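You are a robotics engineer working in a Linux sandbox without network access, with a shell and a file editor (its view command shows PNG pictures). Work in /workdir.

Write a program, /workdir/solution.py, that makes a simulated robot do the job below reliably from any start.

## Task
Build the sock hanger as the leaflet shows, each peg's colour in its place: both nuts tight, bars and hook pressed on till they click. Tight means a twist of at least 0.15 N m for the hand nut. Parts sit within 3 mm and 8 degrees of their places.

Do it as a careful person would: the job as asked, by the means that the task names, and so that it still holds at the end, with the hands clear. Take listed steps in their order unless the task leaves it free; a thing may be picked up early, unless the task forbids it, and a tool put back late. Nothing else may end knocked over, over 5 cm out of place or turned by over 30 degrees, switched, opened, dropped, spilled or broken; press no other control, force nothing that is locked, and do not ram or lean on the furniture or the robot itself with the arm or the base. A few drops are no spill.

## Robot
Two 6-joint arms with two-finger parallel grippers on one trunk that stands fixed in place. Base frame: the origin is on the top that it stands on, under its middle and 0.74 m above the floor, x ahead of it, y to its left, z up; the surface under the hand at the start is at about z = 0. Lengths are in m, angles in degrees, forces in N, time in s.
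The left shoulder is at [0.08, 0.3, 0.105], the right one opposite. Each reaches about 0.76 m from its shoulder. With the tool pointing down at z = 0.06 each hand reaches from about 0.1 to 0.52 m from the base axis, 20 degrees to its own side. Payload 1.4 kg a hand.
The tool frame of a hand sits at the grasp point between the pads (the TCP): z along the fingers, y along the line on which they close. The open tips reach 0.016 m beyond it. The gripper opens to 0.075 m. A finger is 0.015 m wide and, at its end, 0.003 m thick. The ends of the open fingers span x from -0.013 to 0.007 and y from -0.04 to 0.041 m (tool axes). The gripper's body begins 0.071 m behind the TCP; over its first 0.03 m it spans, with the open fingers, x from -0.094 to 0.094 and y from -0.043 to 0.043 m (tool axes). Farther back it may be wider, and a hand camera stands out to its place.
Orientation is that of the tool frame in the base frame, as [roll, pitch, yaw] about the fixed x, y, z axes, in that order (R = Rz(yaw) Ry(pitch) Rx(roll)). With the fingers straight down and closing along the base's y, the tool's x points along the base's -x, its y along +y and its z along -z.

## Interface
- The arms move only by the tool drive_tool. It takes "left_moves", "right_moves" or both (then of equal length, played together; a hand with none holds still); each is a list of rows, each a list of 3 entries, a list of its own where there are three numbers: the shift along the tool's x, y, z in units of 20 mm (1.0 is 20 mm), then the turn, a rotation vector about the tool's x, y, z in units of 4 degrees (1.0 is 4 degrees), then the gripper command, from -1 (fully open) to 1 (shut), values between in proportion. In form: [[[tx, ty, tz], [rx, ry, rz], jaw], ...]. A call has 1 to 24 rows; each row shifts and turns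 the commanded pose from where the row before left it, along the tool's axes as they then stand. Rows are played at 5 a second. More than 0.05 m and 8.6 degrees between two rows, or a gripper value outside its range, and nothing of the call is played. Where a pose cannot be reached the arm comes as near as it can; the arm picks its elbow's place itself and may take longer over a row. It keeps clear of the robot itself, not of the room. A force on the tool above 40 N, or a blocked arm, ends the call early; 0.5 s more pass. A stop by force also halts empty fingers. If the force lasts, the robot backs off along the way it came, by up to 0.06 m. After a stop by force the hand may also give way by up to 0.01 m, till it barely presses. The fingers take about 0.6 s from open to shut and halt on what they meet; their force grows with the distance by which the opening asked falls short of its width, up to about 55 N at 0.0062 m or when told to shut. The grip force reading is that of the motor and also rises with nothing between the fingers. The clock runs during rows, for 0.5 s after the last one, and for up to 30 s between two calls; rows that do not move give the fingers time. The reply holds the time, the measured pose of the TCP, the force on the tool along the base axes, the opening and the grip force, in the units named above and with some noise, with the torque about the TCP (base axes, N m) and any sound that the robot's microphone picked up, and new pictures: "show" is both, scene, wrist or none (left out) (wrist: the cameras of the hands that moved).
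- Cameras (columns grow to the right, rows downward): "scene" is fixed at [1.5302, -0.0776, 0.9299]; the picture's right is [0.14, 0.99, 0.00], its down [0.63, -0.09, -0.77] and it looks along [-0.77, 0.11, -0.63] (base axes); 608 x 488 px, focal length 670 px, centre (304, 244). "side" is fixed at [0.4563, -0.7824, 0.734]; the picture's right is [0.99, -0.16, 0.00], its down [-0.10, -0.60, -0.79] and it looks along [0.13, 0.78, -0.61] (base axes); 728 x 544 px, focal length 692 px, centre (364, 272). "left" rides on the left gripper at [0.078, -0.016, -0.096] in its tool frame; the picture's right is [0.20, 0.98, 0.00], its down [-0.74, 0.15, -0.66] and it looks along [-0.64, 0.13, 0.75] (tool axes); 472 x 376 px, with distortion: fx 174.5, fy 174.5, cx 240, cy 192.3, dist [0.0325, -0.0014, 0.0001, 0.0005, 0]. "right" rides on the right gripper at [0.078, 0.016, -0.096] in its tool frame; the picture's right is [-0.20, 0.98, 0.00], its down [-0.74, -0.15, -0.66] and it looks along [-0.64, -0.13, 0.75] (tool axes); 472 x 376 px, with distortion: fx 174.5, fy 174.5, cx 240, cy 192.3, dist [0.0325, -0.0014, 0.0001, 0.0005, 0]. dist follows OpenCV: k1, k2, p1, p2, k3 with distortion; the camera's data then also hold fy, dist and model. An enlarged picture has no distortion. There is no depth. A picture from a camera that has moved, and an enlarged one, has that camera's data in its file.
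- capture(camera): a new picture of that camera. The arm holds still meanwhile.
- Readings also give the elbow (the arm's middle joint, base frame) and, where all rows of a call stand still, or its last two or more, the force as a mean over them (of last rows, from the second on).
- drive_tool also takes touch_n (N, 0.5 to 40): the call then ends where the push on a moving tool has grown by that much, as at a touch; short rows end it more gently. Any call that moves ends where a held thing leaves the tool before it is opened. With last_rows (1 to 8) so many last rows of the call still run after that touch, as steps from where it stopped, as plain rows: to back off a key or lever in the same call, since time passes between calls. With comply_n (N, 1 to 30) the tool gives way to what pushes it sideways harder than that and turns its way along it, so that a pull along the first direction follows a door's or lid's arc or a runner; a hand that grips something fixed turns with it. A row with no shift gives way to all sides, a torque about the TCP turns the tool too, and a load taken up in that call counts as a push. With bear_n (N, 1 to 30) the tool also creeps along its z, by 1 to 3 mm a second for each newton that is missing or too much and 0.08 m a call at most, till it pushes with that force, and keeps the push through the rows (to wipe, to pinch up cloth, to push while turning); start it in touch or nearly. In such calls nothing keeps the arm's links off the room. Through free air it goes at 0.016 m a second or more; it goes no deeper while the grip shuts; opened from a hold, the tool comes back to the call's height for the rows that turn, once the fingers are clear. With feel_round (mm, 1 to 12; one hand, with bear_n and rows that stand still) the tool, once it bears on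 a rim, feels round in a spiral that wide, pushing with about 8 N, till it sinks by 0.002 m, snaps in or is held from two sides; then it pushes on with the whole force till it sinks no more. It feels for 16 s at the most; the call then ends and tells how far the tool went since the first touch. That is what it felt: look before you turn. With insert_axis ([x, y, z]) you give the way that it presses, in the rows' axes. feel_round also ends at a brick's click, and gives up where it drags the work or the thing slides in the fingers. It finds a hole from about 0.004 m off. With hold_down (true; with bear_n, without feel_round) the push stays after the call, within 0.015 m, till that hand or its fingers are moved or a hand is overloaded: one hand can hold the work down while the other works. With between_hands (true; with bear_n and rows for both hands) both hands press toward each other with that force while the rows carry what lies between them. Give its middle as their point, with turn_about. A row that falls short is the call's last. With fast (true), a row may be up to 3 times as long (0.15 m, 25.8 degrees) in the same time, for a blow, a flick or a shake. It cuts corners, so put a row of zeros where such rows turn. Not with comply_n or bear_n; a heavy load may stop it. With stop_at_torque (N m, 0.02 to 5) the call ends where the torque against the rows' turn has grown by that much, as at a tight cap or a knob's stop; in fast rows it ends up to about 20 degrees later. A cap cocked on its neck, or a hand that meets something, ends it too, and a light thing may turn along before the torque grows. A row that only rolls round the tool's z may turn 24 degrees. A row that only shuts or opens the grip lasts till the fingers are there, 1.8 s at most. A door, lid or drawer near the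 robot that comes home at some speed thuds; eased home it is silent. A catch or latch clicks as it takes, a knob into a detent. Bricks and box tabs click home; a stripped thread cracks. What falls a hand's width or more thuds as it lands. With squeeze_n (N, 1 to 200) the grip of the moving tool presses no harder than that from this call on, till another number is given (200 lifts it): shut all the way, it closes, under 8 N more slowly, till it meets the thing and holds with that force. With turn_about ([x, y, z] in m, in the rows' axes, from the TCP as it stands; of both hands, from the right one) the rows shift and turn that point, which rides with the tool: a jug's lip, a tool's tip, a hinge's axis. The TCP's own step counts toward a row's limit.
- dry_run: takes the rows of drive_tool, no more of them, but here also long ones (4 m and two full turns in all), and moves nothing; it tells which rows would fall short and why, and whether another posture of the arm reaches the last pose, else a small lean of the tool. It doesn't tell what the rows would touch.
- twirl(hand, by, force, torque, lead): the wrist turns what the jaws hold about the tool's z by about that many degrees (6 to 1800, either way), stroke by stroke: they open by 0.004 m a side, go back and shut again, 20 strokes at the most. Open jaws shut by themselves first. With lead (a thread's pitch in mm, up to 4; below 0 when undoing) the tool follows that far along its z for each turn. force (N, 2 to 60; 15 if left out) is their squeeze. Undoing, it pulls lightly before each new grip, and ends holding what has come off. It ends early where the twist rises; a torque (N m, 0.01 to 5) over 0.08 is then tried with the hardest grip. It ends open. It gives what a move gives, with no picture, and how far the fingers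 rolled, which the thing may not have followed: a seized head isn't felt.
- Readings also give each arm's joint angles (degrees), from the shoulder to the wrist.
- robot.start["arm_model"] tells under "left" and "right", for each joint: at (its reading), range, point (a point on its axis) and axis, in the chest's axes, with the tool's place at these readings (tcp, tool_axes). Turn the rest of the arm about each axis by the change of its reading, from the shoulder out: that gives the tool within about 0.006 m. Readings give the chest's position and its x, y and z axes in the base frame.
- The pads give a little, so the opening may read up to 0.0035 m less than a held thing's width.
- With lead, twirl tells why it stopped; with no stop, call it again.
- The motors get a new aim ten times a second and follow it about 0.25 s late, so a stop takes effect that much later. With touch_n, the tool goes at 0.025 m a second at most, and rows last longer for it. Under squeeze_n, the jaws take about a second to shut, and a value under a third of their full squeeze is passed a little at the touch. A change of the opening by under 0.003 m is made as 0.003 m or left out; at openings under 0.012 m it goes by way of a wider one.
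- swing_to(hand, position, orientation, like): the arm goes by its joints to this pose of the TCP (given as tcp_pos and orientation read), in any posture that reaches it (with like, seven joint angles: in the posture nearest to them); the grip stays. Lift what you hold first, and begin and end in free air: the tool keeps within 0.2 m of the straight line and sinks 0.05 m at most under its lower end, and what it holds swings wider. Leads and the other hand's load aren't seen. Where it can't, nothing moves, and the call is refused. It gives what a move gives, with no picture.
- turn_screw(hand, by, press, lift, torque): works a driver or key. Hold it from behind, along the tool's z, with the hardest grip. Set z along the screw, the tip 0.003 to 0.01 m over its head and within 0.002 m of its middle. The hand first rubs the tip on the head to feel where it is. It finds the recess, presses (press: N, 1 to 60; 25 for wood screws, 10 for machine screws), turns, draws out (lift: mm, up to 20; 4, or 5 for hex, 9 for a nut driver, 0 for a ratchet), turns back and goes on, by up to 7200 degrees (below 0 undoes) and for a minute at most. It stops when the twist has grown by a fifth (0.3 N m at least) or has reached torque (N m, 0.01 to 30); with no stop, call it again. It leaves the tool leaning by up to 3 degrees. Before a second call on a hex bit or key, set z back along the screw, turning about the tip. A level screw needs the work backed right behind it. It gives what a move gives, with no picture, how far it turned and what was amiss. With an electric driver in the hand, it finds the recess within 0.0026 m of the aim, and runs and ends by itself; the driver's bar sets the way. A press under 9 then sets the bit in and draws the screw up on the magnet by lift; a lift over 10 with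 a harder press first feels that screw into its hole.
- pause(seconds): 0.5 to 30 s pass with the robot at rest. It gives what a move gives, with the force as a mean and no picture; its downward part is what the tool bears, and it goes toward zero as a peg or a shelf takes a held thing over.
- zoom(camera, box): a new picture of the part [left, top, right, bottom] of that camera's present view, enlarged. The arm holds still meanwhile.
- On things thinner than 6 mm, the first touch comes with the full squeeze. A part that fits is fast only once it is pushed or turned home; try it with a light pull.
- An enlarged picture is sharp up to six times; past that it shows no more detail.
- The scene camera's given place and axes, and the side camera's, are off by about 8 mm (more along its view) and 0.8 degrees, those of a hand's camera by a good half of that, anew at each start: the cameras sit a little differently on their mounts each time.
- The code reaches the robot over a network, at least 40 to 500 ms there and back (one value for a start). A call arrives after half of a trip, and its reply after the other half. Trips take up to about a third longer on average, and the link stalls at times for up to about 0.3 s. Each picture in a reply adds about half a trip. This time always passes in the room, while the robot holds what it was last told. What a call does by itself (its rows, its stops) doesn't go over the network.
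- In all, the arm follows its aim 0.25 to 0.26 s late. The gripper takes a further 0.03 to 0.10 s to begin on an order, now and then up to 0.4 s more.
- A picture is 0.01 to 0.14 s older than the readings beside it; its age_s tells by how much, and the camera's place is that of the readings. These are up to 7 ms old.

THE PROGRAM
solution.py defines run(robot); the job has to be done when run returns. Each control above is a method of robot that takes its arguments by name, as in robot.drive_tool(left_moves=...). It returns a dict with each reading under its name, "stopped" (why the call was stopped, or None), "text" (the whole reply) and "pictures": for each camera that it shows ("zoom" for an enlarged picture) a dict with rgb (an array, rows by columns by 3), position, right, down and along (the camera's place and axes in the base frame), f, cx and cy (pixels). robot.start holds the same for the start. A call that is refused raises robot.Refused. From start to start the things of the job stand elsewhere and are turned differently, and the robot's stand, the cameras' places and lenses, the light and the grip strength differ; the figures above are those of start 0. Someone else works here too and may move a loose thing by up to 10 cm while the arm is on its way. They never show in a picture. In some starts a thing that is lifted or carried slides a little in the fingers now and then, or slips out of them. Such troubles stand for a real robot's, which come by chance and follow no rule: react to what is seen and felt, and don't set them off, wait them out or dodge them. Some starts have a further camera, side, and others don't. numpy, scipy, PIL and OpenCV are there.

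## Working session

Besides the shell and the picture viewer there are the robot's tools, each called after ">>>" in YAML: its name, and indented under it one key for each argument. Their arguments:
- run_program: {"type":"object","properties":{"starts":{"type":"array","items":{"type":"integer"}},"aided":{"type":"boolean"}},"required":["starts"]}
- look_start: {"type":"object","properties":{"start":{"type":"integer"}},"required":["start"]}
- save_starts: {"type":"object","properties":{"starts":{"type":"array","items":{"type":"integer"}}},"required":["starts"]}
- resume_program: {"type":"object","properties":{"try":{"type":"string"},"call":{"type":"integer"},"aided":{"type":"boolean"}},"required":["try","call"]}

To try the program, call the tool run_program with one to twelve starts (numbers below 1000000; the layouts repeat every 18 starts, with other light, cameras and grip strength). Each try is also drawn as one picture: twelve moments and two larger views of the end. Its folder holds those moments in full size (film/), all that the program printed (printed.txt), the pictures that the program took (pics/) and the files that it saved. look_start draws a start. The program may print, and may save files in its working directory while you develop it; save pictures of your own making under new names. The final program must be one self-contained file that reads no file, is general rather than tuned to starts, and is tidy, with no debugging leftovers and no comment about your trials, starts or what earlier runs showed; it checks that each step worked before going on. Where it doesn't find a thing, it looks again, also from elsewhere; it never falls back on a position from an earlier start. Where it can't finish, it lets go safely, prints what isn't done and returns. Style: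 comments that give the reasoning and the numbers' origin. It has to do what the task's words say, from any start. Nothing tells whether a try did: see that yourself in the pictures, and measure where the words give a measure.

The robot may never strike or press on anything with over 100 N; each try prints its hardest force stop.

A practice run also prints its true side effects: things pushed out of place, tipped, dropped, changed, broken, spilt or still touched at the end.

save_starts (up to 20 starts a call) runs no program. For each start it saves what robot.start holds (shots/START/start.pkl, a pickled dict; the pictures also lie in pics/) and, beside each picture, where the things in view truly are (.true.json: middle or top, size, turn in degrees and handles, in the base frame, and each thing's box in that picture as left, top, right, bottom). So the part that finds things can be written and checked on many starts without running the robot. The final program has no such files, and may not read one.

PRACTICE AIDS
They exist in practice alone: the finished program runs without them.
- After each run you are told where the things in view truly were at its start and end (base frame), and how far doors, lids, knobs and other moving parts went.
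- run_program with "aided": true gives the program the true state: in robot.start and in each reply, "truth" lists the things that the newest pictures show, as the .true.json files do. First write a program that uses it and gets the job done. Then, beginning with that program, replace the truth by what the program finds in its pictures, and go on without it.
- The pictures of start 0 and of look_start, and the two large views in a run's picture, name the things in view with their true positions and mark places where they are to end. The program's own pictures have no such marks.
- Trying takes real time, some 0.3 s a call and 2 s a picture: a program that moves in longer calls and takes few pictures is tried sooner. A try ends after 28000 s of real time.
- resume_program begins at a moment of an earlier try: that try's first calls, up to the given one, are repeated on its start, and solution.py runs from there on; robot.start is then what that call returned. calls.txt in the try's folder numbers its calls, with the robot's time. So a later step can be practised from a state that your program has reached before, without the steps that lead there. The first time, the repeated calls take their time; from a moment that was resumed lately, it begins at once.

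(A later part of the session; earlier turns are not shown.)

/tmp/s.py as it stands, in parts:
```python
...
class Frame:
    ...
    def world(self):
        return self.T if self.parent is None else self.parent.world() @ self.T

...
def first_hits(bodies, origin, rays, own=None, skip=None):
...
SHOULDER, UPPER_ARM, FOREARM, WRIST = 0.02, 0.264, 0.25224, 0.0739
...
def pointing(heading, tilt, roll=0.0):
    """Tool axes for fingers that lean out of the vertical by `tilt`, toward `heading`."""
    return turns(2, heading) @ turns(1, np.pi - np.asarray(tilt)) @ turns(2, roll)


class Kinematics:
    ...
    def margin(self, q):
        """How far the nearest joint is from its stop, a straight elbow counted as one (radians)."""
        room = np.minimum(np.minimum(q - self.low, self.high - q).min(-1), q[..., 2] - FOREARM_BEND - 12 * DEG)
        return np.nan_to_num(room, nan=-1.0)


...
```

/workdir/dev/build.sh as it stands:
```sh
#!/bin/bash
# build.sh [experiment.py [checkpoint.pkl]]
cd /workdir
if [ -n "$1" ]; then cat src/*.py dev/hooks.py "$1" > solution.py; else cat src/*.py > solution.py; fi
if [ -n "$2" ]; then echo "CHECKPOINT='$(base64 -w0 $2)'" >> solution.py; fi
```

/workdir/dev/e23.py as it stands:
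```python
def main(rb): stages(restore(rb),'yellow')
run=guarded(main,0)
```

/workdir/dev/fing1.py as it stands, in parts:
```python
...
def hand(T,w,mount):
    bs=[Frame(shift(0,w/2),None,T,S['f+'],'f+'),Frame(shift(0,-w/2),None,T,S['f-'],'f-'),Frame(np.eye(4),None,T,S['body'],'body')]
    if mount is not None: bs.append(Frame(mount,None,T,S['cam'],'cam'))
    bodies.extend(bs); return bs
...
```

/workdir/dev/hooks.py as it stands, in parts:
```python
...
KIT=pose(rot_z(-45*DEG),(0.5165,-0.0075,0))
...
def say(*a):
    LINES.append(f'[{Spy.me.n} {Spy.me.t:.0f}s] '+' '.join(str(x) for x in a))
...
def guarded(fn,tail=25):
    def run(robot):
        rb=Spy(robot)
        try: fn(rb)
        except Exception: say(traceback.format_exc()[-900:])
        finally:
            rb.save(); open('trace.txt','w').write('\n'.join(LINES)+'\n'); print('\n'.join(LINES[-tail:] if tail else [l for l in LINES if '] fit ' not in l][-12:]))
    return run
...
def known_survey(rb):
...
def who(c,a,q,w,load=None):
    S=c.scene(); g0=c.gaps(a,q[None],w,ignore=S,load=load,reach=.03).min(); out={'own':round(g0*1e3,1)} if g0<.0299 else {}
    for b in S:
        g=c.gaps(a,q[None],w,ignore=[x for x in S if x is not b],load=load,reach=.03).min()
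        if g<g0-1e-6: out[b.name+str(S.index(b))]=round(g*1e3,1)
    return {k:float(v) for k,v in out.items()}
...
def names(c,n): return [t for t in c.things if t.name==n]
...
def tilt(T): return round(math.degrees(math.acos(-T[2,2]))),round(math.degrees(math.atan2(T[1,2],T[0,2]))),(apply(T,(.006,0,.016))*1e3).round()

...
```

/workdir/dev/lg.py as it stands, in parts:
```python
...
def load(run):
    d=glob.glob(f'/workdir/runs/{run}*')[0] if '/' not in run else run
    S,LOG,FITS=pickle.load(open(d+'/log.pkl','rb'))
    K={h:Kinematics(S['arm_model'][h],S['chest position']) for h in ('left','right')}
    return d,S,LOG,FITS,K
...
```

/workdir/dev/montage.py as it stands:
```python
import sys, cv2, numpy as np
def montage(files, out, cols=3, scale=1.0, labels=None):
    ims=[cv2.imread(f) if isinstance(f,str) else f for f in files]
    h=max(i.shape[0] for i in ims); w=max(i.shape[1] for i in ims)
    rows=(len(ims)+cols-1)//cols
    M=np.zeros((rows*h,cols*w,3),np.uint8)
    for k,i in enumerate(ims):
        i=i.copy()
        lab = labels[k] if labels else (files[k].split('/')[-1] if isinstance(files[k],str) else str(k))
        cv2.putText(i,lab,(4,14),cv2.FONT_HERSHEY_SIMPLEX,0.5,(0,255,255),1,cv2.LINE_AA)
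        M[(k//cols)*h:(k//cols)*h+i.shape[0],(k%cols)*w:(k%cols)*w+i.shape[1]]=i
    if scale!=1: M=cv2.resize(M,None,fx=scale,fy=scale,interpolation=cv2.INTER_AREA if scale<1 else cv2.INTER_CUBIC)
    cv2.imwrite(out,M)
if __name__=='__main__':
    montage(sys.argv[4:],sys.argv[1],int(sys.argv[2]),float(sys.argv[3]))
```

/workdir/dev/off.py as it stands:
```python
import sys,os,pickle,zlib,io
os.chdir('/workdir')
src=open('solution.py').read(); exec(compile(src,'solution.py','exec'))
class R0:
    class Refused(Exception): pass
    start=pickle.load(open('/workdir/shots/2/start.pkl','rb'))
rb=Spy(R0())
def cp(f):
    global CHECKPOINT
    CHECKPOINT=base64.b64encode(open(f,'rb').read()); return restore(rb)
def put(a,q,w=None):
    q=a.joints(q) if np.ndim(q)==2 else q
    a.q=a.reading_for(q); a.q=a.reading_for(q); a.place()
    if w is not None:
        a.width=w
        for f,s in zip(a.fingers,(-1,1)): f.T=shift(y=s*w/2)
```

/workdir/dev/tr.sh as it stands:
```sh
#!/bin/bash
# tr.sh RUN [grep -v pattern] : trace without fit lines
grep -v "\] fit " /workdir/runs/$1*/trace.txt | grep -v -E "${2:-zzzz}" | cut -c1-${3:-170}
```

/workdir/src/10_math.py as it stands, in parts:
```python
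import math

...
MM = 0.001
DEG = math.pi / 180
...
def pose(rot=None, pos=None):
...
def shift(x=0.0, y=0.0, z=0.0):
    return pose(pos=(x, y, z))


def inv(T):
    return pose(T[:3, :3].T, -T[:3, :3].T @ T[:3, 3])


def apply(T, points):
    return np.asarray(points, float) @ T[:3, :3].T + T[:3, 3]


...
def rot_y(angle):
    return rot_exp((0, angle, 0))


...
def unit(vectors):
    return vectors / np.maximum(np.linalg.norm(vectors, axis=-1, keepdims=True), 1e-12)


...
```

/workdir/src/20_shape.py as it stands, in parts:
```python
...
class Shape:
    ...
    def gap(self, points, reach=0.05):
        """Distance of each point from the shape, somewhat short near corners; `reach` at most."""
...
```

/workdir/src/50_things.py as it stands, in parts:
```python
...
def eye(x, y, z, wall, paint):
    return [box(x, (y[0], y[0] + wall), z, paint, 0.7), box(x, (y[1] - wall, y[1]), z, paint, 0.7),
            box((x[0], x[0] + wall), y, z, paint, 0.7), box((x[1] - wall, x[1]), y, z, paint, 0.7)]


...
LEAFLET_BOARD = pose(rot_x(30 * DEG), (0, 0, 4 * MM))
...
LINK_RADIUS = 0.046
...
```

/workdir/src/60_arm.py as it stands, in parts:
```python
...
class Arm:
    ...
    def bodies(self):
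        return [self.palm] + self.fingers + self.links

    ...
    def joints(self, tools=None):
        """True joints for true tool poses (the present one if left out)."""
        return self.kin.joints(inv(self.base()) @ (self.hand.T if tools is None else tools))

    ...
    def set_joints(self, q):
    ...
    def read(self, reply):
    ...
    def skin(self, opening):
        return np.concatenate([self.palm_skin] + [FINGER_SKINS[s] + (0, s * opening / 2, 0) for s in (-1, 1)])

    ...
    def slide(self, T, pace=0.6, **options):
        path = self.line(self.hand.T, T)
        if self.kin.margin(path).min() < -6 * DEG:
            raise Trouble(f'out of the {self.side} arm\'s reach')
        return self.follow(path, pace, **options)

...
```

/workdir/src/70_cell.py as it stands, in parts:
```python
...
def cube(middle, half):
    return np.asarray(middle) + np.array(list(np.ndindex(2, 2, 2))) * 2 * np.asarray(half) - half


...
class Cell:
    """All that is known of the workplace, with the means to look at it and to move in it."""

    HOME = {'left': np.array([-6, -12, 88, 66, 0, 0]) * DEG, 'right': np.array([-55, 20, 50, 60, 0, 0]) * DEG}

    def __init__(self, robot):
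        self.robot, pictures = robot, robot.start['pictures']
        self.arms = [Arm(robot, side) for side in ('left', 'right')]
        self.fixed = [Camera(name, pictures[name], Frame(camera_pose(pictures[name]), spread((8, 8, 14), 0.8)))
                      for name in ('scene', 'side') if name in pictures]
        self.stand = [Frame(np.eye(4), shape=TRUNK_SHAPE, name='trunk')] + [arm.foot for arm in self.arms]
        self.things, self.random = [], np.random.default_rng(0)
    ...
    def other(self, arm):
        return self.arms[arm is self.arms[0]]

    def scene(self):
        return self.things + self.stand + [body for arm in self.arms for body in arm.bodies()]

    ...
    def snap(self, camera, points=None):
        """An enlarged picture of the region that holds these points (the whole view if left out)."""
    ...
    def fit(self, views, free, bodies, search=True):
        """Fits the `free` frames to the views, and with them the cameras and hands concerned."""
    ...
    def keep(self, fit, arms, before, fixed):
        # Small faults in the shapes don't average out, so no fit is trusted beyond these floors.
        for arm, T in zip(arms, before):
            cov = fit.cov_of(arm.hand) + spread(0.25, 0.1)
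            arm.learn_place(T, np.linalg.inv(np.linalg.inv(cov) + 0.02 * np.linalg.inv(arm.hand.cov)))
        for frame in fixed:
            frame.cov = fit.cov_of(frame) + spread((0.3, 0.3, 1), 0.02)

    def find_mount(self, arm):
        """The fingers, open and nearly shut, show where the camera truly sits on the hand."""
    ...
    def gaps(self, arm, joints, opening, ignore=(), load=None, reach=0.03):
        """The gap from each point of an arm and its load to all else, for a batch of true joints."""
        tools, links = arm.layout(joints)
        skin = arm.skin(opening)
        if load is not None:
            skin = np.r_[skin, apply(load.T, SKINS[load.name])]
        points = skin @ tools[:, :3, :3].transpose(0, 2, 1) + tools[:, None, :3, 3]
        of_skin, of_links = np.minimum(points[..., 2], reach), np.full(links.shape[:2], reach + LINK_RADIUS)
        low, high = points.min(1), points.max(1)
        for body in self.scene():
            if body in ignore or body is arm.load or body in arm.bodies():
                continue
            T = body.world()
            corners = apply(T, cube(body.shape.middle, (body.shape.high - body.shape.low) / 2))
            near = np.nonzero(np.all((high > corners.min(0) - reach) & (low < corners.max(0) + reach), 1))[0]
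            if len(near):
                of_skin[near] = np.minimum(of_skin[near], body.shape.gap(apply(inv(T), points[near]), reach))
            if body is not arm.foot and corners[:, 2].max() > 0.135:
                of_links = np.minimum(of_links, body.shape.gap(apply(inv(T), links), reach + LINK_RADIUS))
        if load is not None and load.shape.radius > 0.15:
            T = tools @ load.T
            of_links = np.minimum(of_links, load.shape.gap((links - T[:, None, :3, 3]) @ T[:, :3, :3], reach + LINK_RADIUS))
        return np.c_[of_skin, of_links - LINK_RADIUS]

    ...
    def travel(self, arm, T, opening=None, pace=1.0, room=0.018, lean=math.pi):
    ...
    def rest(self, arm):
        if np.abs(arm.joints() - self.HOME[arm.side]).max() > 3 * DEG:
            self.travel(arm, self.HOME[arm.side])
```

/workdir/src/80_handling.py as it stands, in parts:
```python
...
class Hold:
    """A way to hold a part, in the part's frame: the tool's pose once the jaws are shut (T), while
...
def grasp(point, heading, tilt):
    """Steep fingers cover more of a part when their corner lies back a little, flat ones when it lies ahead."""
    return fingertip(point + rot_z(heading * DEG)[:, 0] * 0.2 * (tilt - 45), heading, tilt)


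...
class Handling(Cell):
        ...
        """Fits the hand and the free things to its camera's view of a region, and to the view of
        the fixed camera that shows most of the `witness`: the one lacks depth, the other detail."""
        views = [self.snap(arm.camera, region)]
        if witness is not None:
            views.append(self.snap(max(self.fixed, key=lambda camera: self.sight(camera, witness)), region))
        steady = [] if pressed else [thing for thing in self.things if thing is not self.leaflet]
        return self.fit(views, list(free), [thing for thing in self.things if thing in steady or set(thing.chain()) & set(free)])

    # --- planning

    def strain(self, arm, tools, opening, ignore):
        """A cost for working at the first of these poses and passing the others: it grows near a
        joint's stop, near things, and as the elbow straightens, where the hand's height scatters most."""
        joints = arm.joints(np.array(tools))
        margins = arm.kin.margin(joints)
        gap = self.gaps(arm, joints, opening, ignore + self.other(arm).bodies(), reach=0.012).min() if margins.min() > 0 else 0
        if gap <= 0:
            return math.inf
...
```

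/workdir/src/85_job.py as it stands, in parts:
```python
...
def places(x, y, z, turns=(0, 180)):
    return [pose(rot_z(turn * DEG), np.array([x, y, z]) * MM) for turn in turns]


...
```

```bash
cd /workdir && cat > /tmp/a.py <<'E'
exec(open('/workdir/dev/off.py').read())
c=cp('runs/034_start7/cp_yellow.pkl')
S,LOG,F=pickle.load(open('runs/034_start7/log.pkl','rb'))
L,R=c.arms
for n,name,kw,r,note in LOG:
    if name!='zoom' and n>=811:
        for a in c.arms: a.read(r)
        print(n,name,R.q/DEG,(inv(KIT)@R.hand.T)[:3,3]*1e3,(inv(KIT)@L.hand.T)[:3,3]*1e3)
        g={b.name+str(i):round(c.gaps(R,R.joints()[None],R.width,ignore=[x for x in c.scene() if x is not b],reach=.1).min()*1e3) for i,b in enumerate(L.bodies())}
        print(g)
print(LOG[-1][3]['text'])
E
python3 /tmp/a.py; grep -h "meet the other\|meet the\|out of reach" runs/*/trace.txt | cut -c1-250 | head -20
```

```text
811 drive_tool [64.66 42.71 63.41 16.75 22.49 13.19] [-269.9    77.23  121.18] [-298.02   95.46  265.45]
{'palm0': 25, 'finger1': 17, 'finger2': 26, 'link3': 88, 'link4': 88, 'link5': 61}
813 drive_tool [64.28 45.96 64.05 13.9  22.22 13.78] [-272.33   83.06   90.43] [-298.02   95.46  265.45]
{'palm0': 31, 'finger1': 31, 'finger2': 34, 'link3': 60, 'link4': 60, 'link5': 60}
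815 drive_tool [64.28 45.87 64.2  13.45 21.98 13.74] [-273.28   83.79   91.34] [-298.01   95.46  265.52]
{'palm0': 31, 'finger1': 30, 'finger2': 34, 'link3': 60, 'link4': 60, 'link5': 60}
816 drive_tool [64.3  45.84 55.32 23.12 21.52 13.67] [-274.62   83.08  128.11] [-298.01   95.46  265.52]
{'palm0': 16, 'finger1': 8, 'finger2': 18, 'link3': 99, 'link4': 99, 'link5': 54}
time: 1132.2
left_tcp_pos: [0.3704, 0.2704, 0.2785]
left_orientation: [179.2, 42.5, 173.2]
left_wrist_force: [0.7, -0.1, -0.2]
left_wrist_torque: [-0.05, 0.05, 0.04]
left_grip_width: 0.0281
left_grasp_force: 0.1
left_joint angles: [5.6, -12.7, 0.0, 87.4, 62.9, 90.0, -0.8]
left_elbow: [0.0219, 0.304, 0.363]
right_tcp_pos: [0.3792, 0.2449, 0.1341]
right_orientation: [-179.4, 58.4, -140.5]
right_wrist_force: [-2.3, -6.2, -3.7]
right_wrist_torque: [-0.02, 0.0, -0.04]
right_grip_width: 0.0121
right_grasp_force: 53.9
right_joint angles: [64.3, 45.9, 0.0, 55.3, 23.2, 111.5, 13.7]
right_elbow: [0.1509, -0.1112, 0.2891]
right hand out of reach, approached as far as the arm can: row 4 (row 4: the arm would meet the other arm; short by 0.004 m and 0.0 degrees)
right joints allow a turn about the tool's z of: [100.0, 0.0]
chest position: [-0.0001, -0.0, 0.105]
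chest axes: [[1.0, 0.0, 0.0], [0.0, 1.0, 0.0], [0.0, 0.0, 1.0]]
[58 61s] EXTRA {'left hand out of reach, approached as far as the arm can': 'row 18 (row 18: the arm would meet the other arm; short by 0.006 m and 1.0 degrees)', "left joints allow a turn about the tool's z of": [0.0, -110.0]}
[61 63s] EXTRA {'left hand out of reach, approached as far as the arm can': 'row 2 (row 2: the arm would meet the other arm; short by 0.005 m and 2.0 degrees)', "left joints allow a turn about the tool's z of": [0.0, -110.0]}
[816 1132s] EXTRA {'right hand out of reach, approached as far as the arm can': 'row 4 (row 4: the arm would meet the other arm; short by 0.004 m and 0.0 degrees)'}
```

```bash
cd /workdir && cat > /tmp/a.py <<'E'
exec(open('/workdir/dev/off.py').read())
c=cp('runs/034_start7/cp_yellow.pkl')
L,R=c.arms
print(L.kin.low/DEG,L.kin.high/DEG)
for q in ([-6,-12,88,66,0,0],[0,-25,80,70,0,0],[0,-25,85,75,0,0],[-6,-30,80,80,0,0],[-6,-20,70,80,0,0]):
    put(L,np.array(q)*DEG,.03); T=L.hand.T
    print(q,T[:3,3].round(3),tilt(T)[:2],L.links[1].T[:3,3].round(3),L.kin.margin(L.q)/DEG,who(c,L,L.joints(),.03), 'cam',L.camera.frame.world()[:3,3].round(3),L.camera.frame.world()[:3,2])
E
python3 /tmp/a.py
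```

```text
[-173.  -88.    2.  -88.  -88. -118.] [148. 118. 175.  88.  88. 118.]
[-6, -12, 88, 66, 0, 0] [0.38 0.27 0.27] (39, -6) [0.04 0.3  0.36] 25.007405953775887 {} cam [0.25 0.26 0.29] [ 0.98  0.03 -0.17]
[0, -25, 80, 70, 0, 0] [0.32 0.3  0.36] (56, 0) [-0.02  0.3   0.34] 21.23770186696648 {} cam [0.2  0.28 0.35] [0.98 0.14 0.12]
[0, -25, 85, 75, 0, 0] [0.31 0.3  0.32] (46, 0) [-0.02  0.3   0.34] 16.111236976441244 {} cam [0.18 0.28 0.33] [ 0.99  0.14 -0.05]
[-6, -30, 80, 80, 0, 0] [0.27 0.28 0.35] (51, -6) [-0.04  0.31  0.33] 11.178095594859286 {} cam [0.14 0.28 0.35] [1.   0.03 0.03]
[-6, -20, 70, 80, 0, 0] [0.31 0.28 0.37] (51, -6) [0.01 0.31 0.35] 11.178896792878138 {} cam [0.18 0.27 0.37] [1.   0.03 0.03]
```

View /workdir/start0/pics/000_side.png

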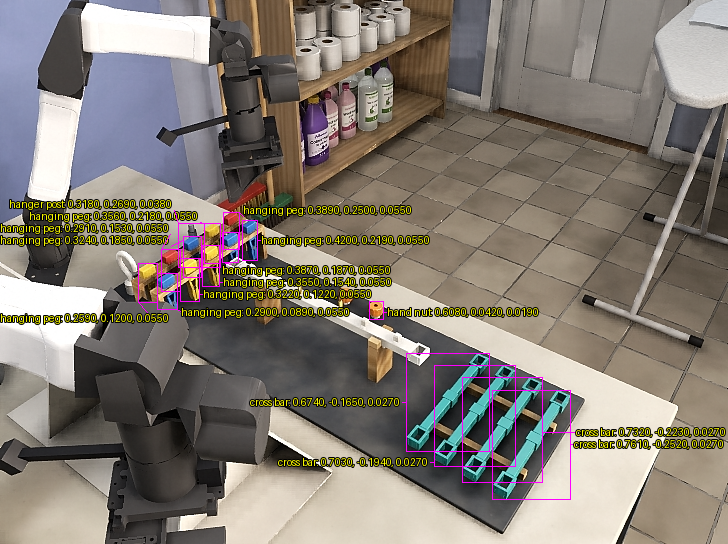

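```bash
cd /workdir && sed -i "s/np.array(\[-6, -12, 88, 66, 0, 0\])/np.array([-6, -25, 75, 76, 0, 0])/" src/70_cell.py && dev/build.sh dev/e23.py runs/032_start7/cp_blue.pkl && python3 dev/mock.py 7 | tail -3
```

```text
[883 194s] checkpoint hook
[883 194s] cpu 3
mock ok: calls 180 pictures 80 time 194 cpu 22.0
```

>>> resume_program:
  try: "032_start7"
  call: 703

```text
start 7: the program ran to its end; ended at 1189 s after 163 calls; force stops 0; side effects: none; picture: runs/035_start7/film.png
truly, at the start (base frame, m): hanging peg middle [0.387, 0.187, 0.055], turned 135.0 degrees; hanging peg middle [0.29, 0.089, 0.055], turned 135.0 degrees; hanging peg middle [0.324, 0.185, 0.055], turned 135.0 degrees; hanging peg middle [0.42, 0.219, 0.055], turned 135.0 degrees; hanging peg middle [0.322, 0.122, 0.055], turned 135.0 degrees; hanging peg middle [0.356, 0.218, 0.055], turned 135.0 degrees; hanging peg middle [0.259, 0.12, 0.055], turned 135.0 degrees; hanging peg middle [0.355, 0.154, 0.055], turned 135.0 degrees; hanging peg middle [0.389, 0.25, 0.055], turned 135.0 degrees; hanging peg middle [0.291, 0.153, 0.055], turned 135.0 degrees; hanger post middle [0.318, 0.269, 0.038], turned -135.0 degrees; cross bar middle [0.761, -0.252, 0.027], turned 135.0 degrees; cross bar middle [0.732, -0.223, 0.027], turned 135.0 degrees; cross bar middle [0.703, -0.194, 0.027], turned 135.0 degrees; cross bar middle [0.674, -0.165, 0.027], turned 135.0 degrees; hand nut middle [0.608, 0.042, 0.019], turned 135.0 degrees
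truly, at the end (base frame, m): hanging peg middle [0.473, 0.146, 0.081], turned 136.0 degrees; hanging peg middle [0.548, -0.16, 0.081], turned 135.0 degrees; hanging peg middle [0.358, 0.03, 0.081], turned 135.0 degrees; hanging peg middle [0.665, -0.046, 0.081], turned 134.0 degrees; hanging peg middle [0.51, -0.123, 0.081], turned 135.0 degrees; hanging peg middle [0.515, 0.105, 0.081], turned 132.0 degrees; hanging peg middle [0.626, -0.006, 0.081], turned 135.0 degrees; hanging peg middle [0.394, -0.007, 0.081], turned 132.0 degrees; hanging peg middle [0.391, 0.113, 0.067], turned 135.0 degrees; hanging peg middle [0.631, -0.128, 0.067], turned 138.0 degrees; hanger post middle [0.512, -0.008, 0.117], turned 135.0 degrees; cross bar middle [0.607, -0.103, 0.095], turned 135.0 degrees; cross bar middle [0.568, -0.064, 0.095], turned 135.0 degrees; cross bar middle [0.455, 0.049, 0.095], turned 133.0 degrees; cross bar middle [0.416, 0.088, 0.095], turned 135.0 degrees; hand nut middle [0.484, 0.019, 0.106], turned 102.0 degrees
[836 1144s] cpu 4
[841 1152s] leaflet [-689.36  344.84   -0.01   -0.01   -0.01   61.91]
[847 1157s] leaflet [-684.54  344.92   26.74   -0.96   -0.67   61.85]
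[847 1157s] route cpu 2.4
[852 1172s] leaflet [-3.09  2.45 63.35  0.01  0.22  1.39]
[860 1181s] leaflet [ 0.08 -4.2  -0.    0.   -0.   -0.46]
[860 1181s] checkpoint back
[860 1181s] cpu 3
[860 1181s] plan hook 3.1 left [-335.2  -85.     8. ] [ 0.  0. 46.] (41, -10, array([-1.,  0.,  4.])) 0.005
[861 1187s] EXTRA {'left hand out of reach, approached as far as the arm can': "row 18 (row 18: the arm would meet the robot's body; short by 0.015 m and 2.0 degrees)"}
[864 1189s] EXTRA {'left hand out of reach, approached as far as the arm can': "row 1 (row 1: the arm would meet the robot's body; short by 0.01 m and 2.0 degrees)"}
[865 1189s]                     ~^^
  File "solution.py", line 1673, in put_hook
    self.mount('hook', places(0, 0, COLUMN_TOP, [0]), self.arms[:1])
    ~~~~~~~~~~^^^^^^^^^^^^^^^^^^^^^^^^^^^^^^^^^^^^^^^^^^^^^^^^^^^^^^
  File "solution.py", line 1514, in mount
    self.take(arm, part, hold, rise * MM)
    ~~~~~~~~~^^^^^^^^^^^^^^^^^^^^^^^^^^^^
  File "solution.py", line 1370, in take
    self.grip(arm, part, hold)
    ~~~~~~~~~^^^^^^^^^^^^^^^^^
  File "solution.py", line 1363, in grip
    arm.settle(T)
    ~~~~~~~~~~^^^
  File "solution.py", line 946, in settle
    self.nudge(T)
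    ~~~~~~~~~~^^^
  File "solution.py", line 936, in nudge
    reply = self.swing(self.aim_for(self.reading_for(true, way), way))
  File "solution.py", line 918, in swing
    raise Trouble(f'the {self.side} arm would not move ({refusal})')
<run_path>.Trouble: the left arm would not move (it found no way there; nothing moved)
```

```bash
cd /workdir && cat > /tmp/a.py <<'E'
exec(open('/workdir/dev/off.py').read())
c=cp('runs/035_start7/cp_back.pkl')
S,LOG,F=pickle.load(open('runs/035_start7/log.pkl','rb'))
L,R=c.arms
for n,name,kw,r,note in LOG:
    if name!='zoom' and n>=860:
        for a in c.arms: a.read(r)
        print(n,name,L.q/DEG,(inv(KIT)@L.hand.T)[:3,3]*1e3,'cam',L.camera.frame.world()[:3,3]*1e3, who(c,L,L.joints(),L.width))
        pts=apply(L.hand.T,L.skin(L.width))
        print({b.name+str(i):round(b.shape.gap(apply(inv(b.world()),pts),.1).min()*1e3) for i,b in enumerate(L.links+c.stand)})
        print([ (k,v) for k,v in r.items() if 'reach' in k])
print(S['arm_model']['left'].keys())
E
python3 /tmp/a.py; dev/tr.sh 035 | sed -n 30,50p
```

```text
861 drive_tool [-37.24 -63.15 145.12  35.67   9.35  16.93] [-325.8   -79.6   150.04] cam [143.6  256.83 129.64] {'foot22': 27.1}
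{'link0': -12, 'link1': -4, 'link2': -40, 'trunk3': 100, 'foot4': 27, 'foot5': 100}
[('left hand out of reach, approached as far as the arm can', "row 18 (row 18: the arm would meet the robot's body; short by 0.015 m and 2.0 degrees)")]
863 swing_to [-37.14 -63.06 145.03  35.91   9.49  17.04] [-326.31  -79.63  149.6 ] cam [143.28 257.34 129.68] {'foot22': 26.6}
{'link0': -12, 'link1': -4, 'link2': -40, 'trunk3': 100, 'foot4': 27, 'foot5': 100}
[]
864 drive_tool [-37.34 -63.14 145.16  35.88   9.32  16.86] [-326.5   -79.44  148.95] cam [142.98 257.35 129.15] {'foot22': 26.3}
{'link0': -12, 'link1': -4, 'link2': -40, 'trunk3': 100, 'foot4': 26, 'foot5': 100}
[('left hand out of reach, approached as far as the arm can', "row 1 (row 1: the arm would meet the robot's body; short by 0.01 m and 2.0 degrees)")]
dict_keys(['at', 'range', 'point', 'axis', 'slides', 'tcp', 'tool_axes'])
[809 1117s]   peck [-0.02  0.13 -6.28] seen [ 0.44  0.27 -7.88] [ 0.77 -0.5   0.29] base [ 0.01  0.06  0.22 -0.19 -0.02  0.04]
[810 1119s]   down [ 0.93 -0.88  4.77 -0.17  0.08 -0.05] [-0.4 -0.1  1.4]
[814 1121s] red [ 0.71  0.11  0.25 -0.26  0.21 -0.09] spine [-1.54 -0.48 -0.11  0.53  0.24 -0.13]
[814 1121s] plan red 4.6 left [-272.   92.   76.] [-170.1    0.     0. ] (38, 90, array([-0., -1.,  2.])) 0.004
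[820 1132s]   grip [ 0.41 -0.02  0.81]
[828 1138s]   over [-0.21 -0.61  5.99] aside [0. 0.] roll 0.5
[831 1140s]   peck [-0.18 -0.11 -3.56] seen [-1.15  0.37 -3.4 ] [ 0.01  0.06 -0.01] base [-0.04 -0.25  0.08 -0.01 -0.01 -0.01]
[832 1142s]   down [ 0.06 -0.98  8.42  0.19 -0.65 -0.05] [ 1.3 -0.6  1.4]
[836 1144s] red [-0.05 -0.63 -0.41 -0.21  0.37  0.59] spine [-0.44 -0.31  0.72  0.48 -0.17 -0.11]
[836 1144s] checkpoint red
[836 1144s] cpu 4
[841 1152s] leaflet [-689.36  344.84   -0.01   -0.01   -0.01   61.91]
[847 1157s] leaflet [-684.54  344.92   26.74   -0.96   -0.67   61.85]
[847 1157s] route cpu 2.4
[852 1172s] leaflet [-3.09  2.45 63.35  0.01  0.22  1.39]
[860 1181s] leaflet [ 0.08 -4.2  -0.    0.   -0.   -0.46]
[860 1181s] checkpoint back
[860 1181s] cpu 3
[860 1181s] plan hook 3.1 left [-335.2  -85.     8. ] [ 0.  0. 46.] (41, -10, array([-1.,  0.,  4.])) 0.005
[861 1187s] EXTRA {'left hand out of reach, approached as far as the arm can': "row 18 (row 18: the arm would meet the robot's body; short by 0.015 m and 2.0 degrees)"}
[864 1189s] EXTRA {'left hand out of reach, approached as far as the arm can': "row 1 (row 1: the arm would meet the robot's body; short by 0.01 m and 2.0 degrees)"}
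```

View /workdir/runs/035_start7/film.png

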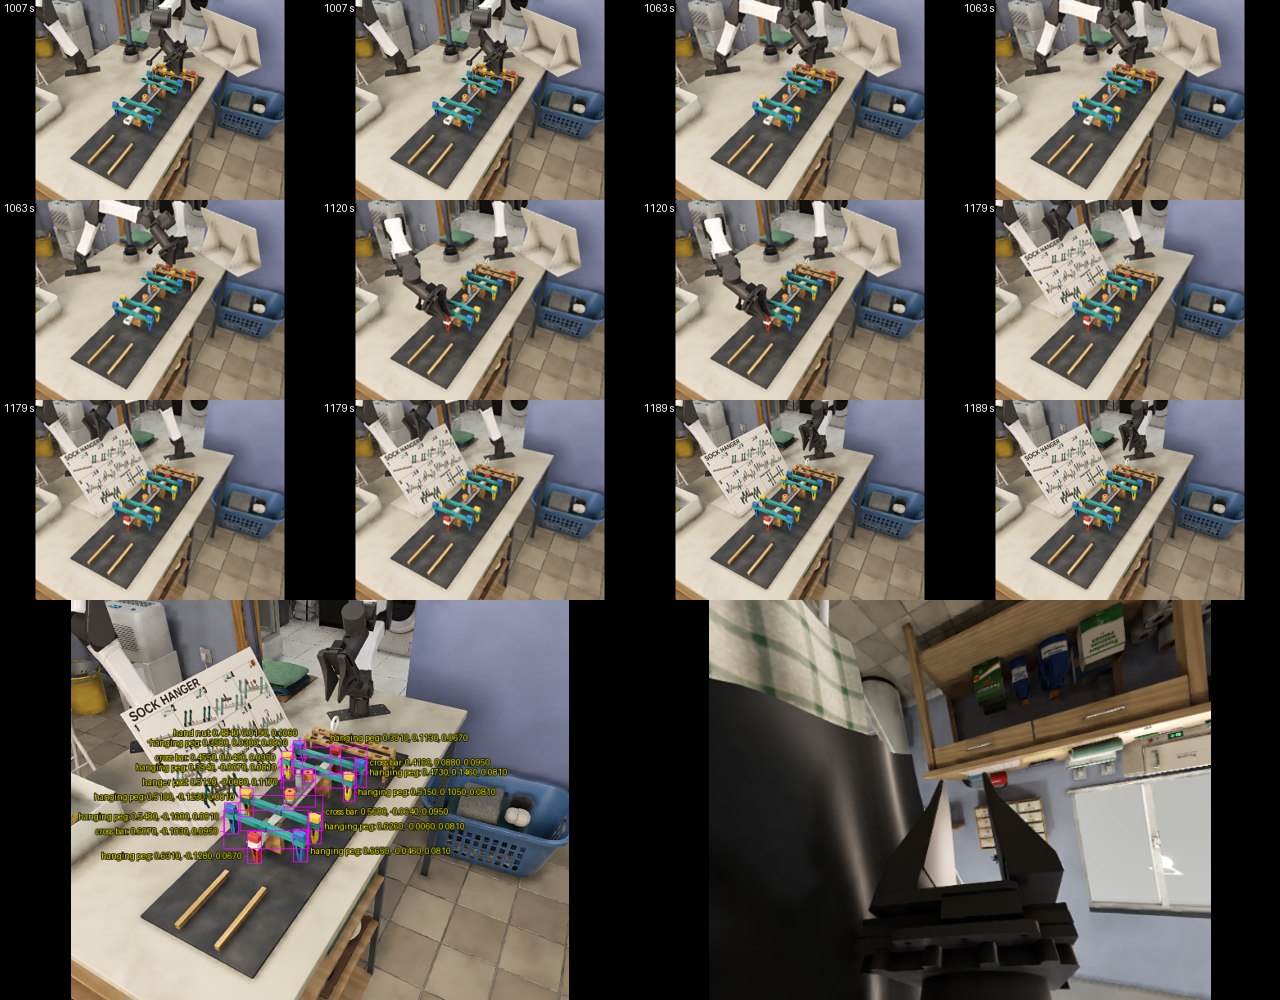

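```bash
cd /workdir && python3 - <<'E'
p='src/70_cell.py'; s=open(p).read()
s=s.replace('''        of_skin, of_links = np.minimum(points[..., 2], reach), np.full(links.shape[:2], reach + LINK_RADIUS)
''','''        shoulder, upper = links[:, :1], unit(links[:, 3:4] - links[:, :1])
        along = np.clip(np.sum((points - shoulder) * upper, 2, keepdims=True), 0, UPPER_ARM)
        own = np.linalg.norm(points - shoulder - along * upper, axis=2) - LINK_RADIUS - 8 * MM
        of_skin = np.minimum(np.minimum(points[..., 2], own), reach)
        of_links = np.full(links.shape[:2], reach + LINK_RADIUS)
''')
open(p,'w').write(s)
E
dev/build.sh dev/e23.py; cat > /tmp/a.py <<'E'
exec(open('/workdir/dev/off.py').read())
c=cp('runs/035_start7/cp_back.pkl')
S,LOG,F=pickle.load(open('runs/035_start7/log.pkl','rb'))
L,R=c.arms
q0=L.q.copy()
L.read([e for e in LOG if e[0]==864][0][3]); print(who(c,L,L.joints(),L.width))
L.set_joints(q0)
hook=names(c,'hook')[0]; G=c.spine.world()@shift(z=.051)
for h in range(-90,91,10):
    row=''
    for t in range(11,72,3):
        H=Hold(grasp(np.array([0,0,4]),h,t),.022); T=hook.world()
        own=hook.shape.gap(apply(H.T,L.skin(.024))).min()
        a=c.strain(L,[T@H.reach,T@H.hover],H.opening,[hook]); b=c.strain(L,[G@H.T,G@H.hover,shift(z=.023)@G@H.T],H.opening,[hook])
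        row+=' x' if own<0 else ' '+'.PGB'[(a<20)+2*(b<20)]
    print('%4d'%h,row)
print('    ',''.join(' %d'%(t//10) for t in range(11,72,3)))
E
python3 /tmp/a.py
```

```text
{'own': -18.8}
 -90  x x x x x x x x x x x x x x x x x . . . .
 -80  x x x x x x x x x x x x x x x x x x x . .
 -70  x x x x x x x x x x x x x x x x x x x x .
 -60  x x x x x x x x x x x x x x x x x x x x x
 -50  x x x x x x x x x x x x x x x x x x x x x
 -40  P x x x x x x x x x x x x x x x x x x x x
 -30  P P P P P P P P P P B B B B B G G G . . .
 -20  . . . . . . . . . G G G G G G G G G G . .
 -10  . . . . . . . . G G G G G G G G G G G . .
   0  . . . . . . . . G G G G G G G G G G G . .
  10  P . . . . . . . G G G G G G G G G G G . .
  20  P P P P P P . . G G G G G G G G G . . . .
  30  P P P P P P . . G G G G G G G G G G . G .
  40  P x x x x x x x x x x x x x x x x x x x x
  50  x x x x x x x x x x x x x x x x x x x x x
  60  x x x x x x x x x x x x x x x x x x x x x
  70  x x x x x x x x x x x x x x x x x x x x G
  80  x x x x x x x x x x x x x x x x x x x . .
  90  x x x x x x x x x x x x x x x x x . . . .
      1 1 1 2 2 2 2 3 3 3 4 4 4 5 5 5 5 6 6 6 7
```

```bash
cd /workdir && cat dev/env.py dev/sim.py; ls runs/001*/pics | head -40; python3 - <<'E'
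from PIL import Image
import glob
for f in sorted(glob.glob('/workdir/runs/035_start7/pics/*'))[:6]: print(f, Image.open(f).size if f.endswith('png') else '')
E
```

```text
import sys,os,json,glob,pickle,time,itertools
SRC=sorted(glob.glob('/workdir/src/*.py'))
for _f in SRC: exec(compile(open(_f).read(),_f,'exec'))
np.set_printoptions(precision=2,suppress=True,linewidth=190)
sys.path.insert(0,'/workdir/dev')
from montage import montage
KIT=pose(rot_z(-45*DEG),(0.5165,-0.0075,0))
def at(u,v,z,a=0): return KIT@pose(rot_z(a*DEG),np.array([u,v,z])*MM)
def loadpic(f):
    j=json.load(open(f[:-4]+'.json')); j['rgb']=cv2.imread(f)[:,:,::-1].copy()
    if 'dist' in j:
        K=np.array([[j['f'],0,j['cx']-.5],[0,j['fy'],j['cy']-.5],[0,0,1]]); j['rgb']=cv2.undistort(j['rgb'],K,np.array(j['dist']))
    return j
def overlay(view,bodies,scene,scale=1,spacing=3):
    im=cv2.resize(view.rgb[:,:,::-1].copy(),None,fx=scale,fy=scale,interpolation=cv2.INTER_CUBIC)
    scene=[b for b in scene if view.shows(b)]
    for b in bodies:
        if not view.shows(b): continue
        o=Outline(view,b,scene,spacing/scale)
        for (u,v),pl in zip(o.start,o.plain):
            im[min(int((v+.5)*scale),im.shape[0]-1),min(int((u+.5)*scale),im.shape[1]-1)]=(0,255,0) if pl else (255,0,255)
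            if scale<=1: im[min(int((v+.5)*scale)+1,im.shape[0]-1),min(int((u+.5)*scale),im.shape[1]-1)]=(0,255,0) if pl else (255,0,255)
    return im
MMD=np.array([1e3]*3+[1/DEG]*3)
"""Offline cell with the known layout, no robot."""
exec(open('/workdir/dev/env.py').read())
LEAF=pickle.load(open('/workdir/dev/leaflets.pkl','rb'))
ROW=[['blue','yellow','yellow','blue','blue'],['yellow','red','blue','yellow','red']]
def kp(u,v,z,heading,tilt,roll=0): return KIT@pose(pointing(heading*DEG,tilt*DEG,roll*DEG),np.array([u,v,z])*MM)
class R0:
    class Refused(Exception): pass
def cell(n):
    r=R0(); r.start=pickle.load(open(f'/workdir/shots/{n}/start.pkl','rb')); c=(globals().get("Job") or Handling)(r)
    c.tray=c.add('tray',KIT.copy()); c.spine=c.add('spine',at(0,0,88))
    for i in range(4): c.add('bar',at(222.7+41*i,0,20))
    for r in (0,1):
        for i in range(5): c.add(ROW[r][i],at(RACK_ROWS[r],46*(i-2),76))
    c.add('nut',at(30,100,8)); c.add('nut',at(-30,100,8)); c.add('post',at(-335.3,55,8,90)); c.add('hook',at(-335.2,-85,8))
    for t in c.things[1:]: t.T=inv(KIT)@t.T; t.parent=c.tray
    v=LEAF[n%18]; c.leaflet=c.add('leaflet',(v if isinstance(v,np.ndarray) else v[0]).copy())
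    for a in c.arms: put(a,c.HOME[a.side])
    return c
def put(a,q,w=None):
    q=a.joints(q) if np.ndim(q)==2 else q
    a.q=a.reading_for(q); a.q=a.reading_for(q); a.place()
    if w is not None:
        a.width=w
        for f,s in zip(a.fingers,(-1,1)): f.T=shift(y=s*w/2)
def who(c,a,q,w,load=None):
    S=c.scene(); g0=c.gaps(a,q[None],w,ignore=S,load=load,reach=.03).min(); out={'own':round(g0*1e3,1)} if g0<.0299 else {}
    for b in S:
        g=c.gaps(a,q[None],w,ignore=[x for x in S if x is not b],load=load,reach=.03).min()
        if g<g0-1e-6: out[b.name+str(S.index(b))]=round(g*1e3,1)
    return {k:float(v) for k,v in out.items()}
PARK=pose(rot_z(11*DEG),(0.152,0.568,0))@shift(y=.085)
000_left.json
000_left.png
000_right.json
000_right.png
000_scene.json
000_scene.png
000_side.json
000_side.png
001_zoom.json
001_zoom.png
002_zoom.json
002_zoom.png
003_zoom.json
003_zoom.png
004_zoom.json
004_zoom.png
005_zoom.json
005_zoom.png
006_zoom.json
006_zoom.png
007_zoom.json
007_zoom.png
008_zoom.json
008_zoom.png
009_zoom.json
009_zoom.png
010_zoom.json
010_zoom.png
011_zoom.json
011_zoom.png
/workdir/runs/035_start7/pics/763_zoom.json 
/workdir/runs/035_start7/pics/763_zoom.png (608, 488)
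/workdir/runs/035_start7/pics/767_zoom.json 
/workdir/runs/035_start7/pics/767_zoom.png (472, 376)
/workdir/runs/035_start7/pics/769_zoom.json 
/workdir/runs/035_start7/pics/769_zoom.png (472, 376)
```

```bash
cd /workdir && python3 - <<'E'
p='src/80_handling.py'; s=open(p).read()
s=s.replace('''    # --- planning
''','''    def lookout(self, arm, point, earlier=()):
        """A pose of the hand, well clear of things, from which its camera sees a point past the
        fingers; if it can be, from another side than from the `earlier` places."""
        outward = math.atan2(*(point - arm.kin.base)[1::-1])
        best, others = (math.inf, None), [body for body in self.scene() if body not in arm.bodies()]
        for turn, tilt, distance in itertools.product((0, -30, 30, -60, 60), (0, 15, 30, 45, 60), (0.25, 0.33, 0.42, 0.55)):
            rot = pointing(outward + turn * DEG, tilt * DEG)
            sight = rot @ rot_y(-17 * DEG)[:, 2]  # the middle of what the hand leaves free of the picture
            place = point - distance * sight
            T = pose(rot, place - rot @ arm.camera.frame.T[:3, 3])
            joints = arm.joints(T)[None]
            if arm.kin.margin(joints) < 8 * DEG:
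                continue
            hidden = first_hits(others, place, unit(cube(point, 0.015) - place))[0] < distance - 0.04
            again = sum(max(0, sight @ unit(point - other)) ** 12 for other in earlier)
            cost = 8 * distance + abs(turn) / 100 + 4 * hidden.mean() + 4 * again
            if cost < best[0] and self.gaps(arm, joints, 0.03, self.other(arm).bodies(), reach=0.04).min() > 0.035:
                best = (cost, T)
        return best

    # --- planning
''')
open(p,'w').write(s)
E
sed -i 's/^import math$/import itertools\nimport math/' src/10_math.py
cat > dev/e24.py <<'E'
def main(rb):
    c=known_survey(rb); left,right=c.arms
    left.slide(shift(z=0.04) @ left.hand.T)
    right.slide(shift(0, -0.01, 0.03) @ right.hand.T)
    c.rest(right); c.find_mount(right)
    c.travel(left, np.array([60, -20, 95, 72, 0, 0]) * DEG); c.find_mount(left)
    V=[]
    def tile(u): return apply(KIT,cube((u,0,.05),(.2,.14,.05)))
    def shot(cam,pts,tag):
        v=c.snap(cam,pts); return [tag,cam,v]
    def store(*shots):
        for tag,cam,v in shots: V.append(dict(tag=tag,cam=cam.name,pic=dict(v.pic,rgb=v.rgb),eye=v.eye.world(),arms=[(a.q.copy(),a.errors.copy(),a.width,a.camera.frame.T.copy()) for a in c.arms]))
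    S=[]
    for k in c.fixed:
        S+=[shot(k,tile(-.2),'near'),shot(k,tile(.2),'far'),shot(k,cube((.06,.3,.04),(.06,.12,.05)),'foot'),shot(k,apply(c.leaflet.T@LEAFLET_BOARD,cube((0,0,.15),(.22,0,.16))),'page')]
        c.fit([s[2] for s in S[-4:-2]],[],c.things[:-1]).keep()
    store(*S)
    for u in (-.3,.05):
        cost,T=c.lookout(left,apply(KIT,(u,0,.04))); say(cost,tilt(inv(KIT)@T))
        c.travel(left,T,.03)
        S=[shot(left.camera,None,'all%d'%(u>0)),shot(left.camera,apply(KIT,cube((u+.15*(u>0),0,.04),(.1+.1*(u>0),.12,.04))),'part%d'%(u>0))]
        c.fit([s[2] for s in S],[],c.things[:-1]).keep(); store(*S)
    pickle.dump((V,c.leaflet.T),open('views.pkl','wb'))
run=guarded(main,3)
E
dev/build.sh dev/e24.py; python3 dev/mock.py 7 | tail; cat /tmp/trace.txt | grep -v fit
```

```text
[25 21s] fit 8 1.00/200 left:0.0,0.0 cpu0.2
[25 21s] 3.44 (45, -20, array([-95.,  70., 167.]))
[28 25s] fit 9 1.00/200 left:0.0,0.0 cpu0.1
mock ok: calls 28 pictures 16 time 25 cpu 1.6
[0 0s] leaflet 0.97 [ -66.75 -164.58    0.      0.      0.     -1.7 ]
[22 16s] 2.0 (15, 24, array([-337.,    2.,  162.]))
[25 21s] 3.44 (45, -20, array([-95.,  70., 167.]))
```

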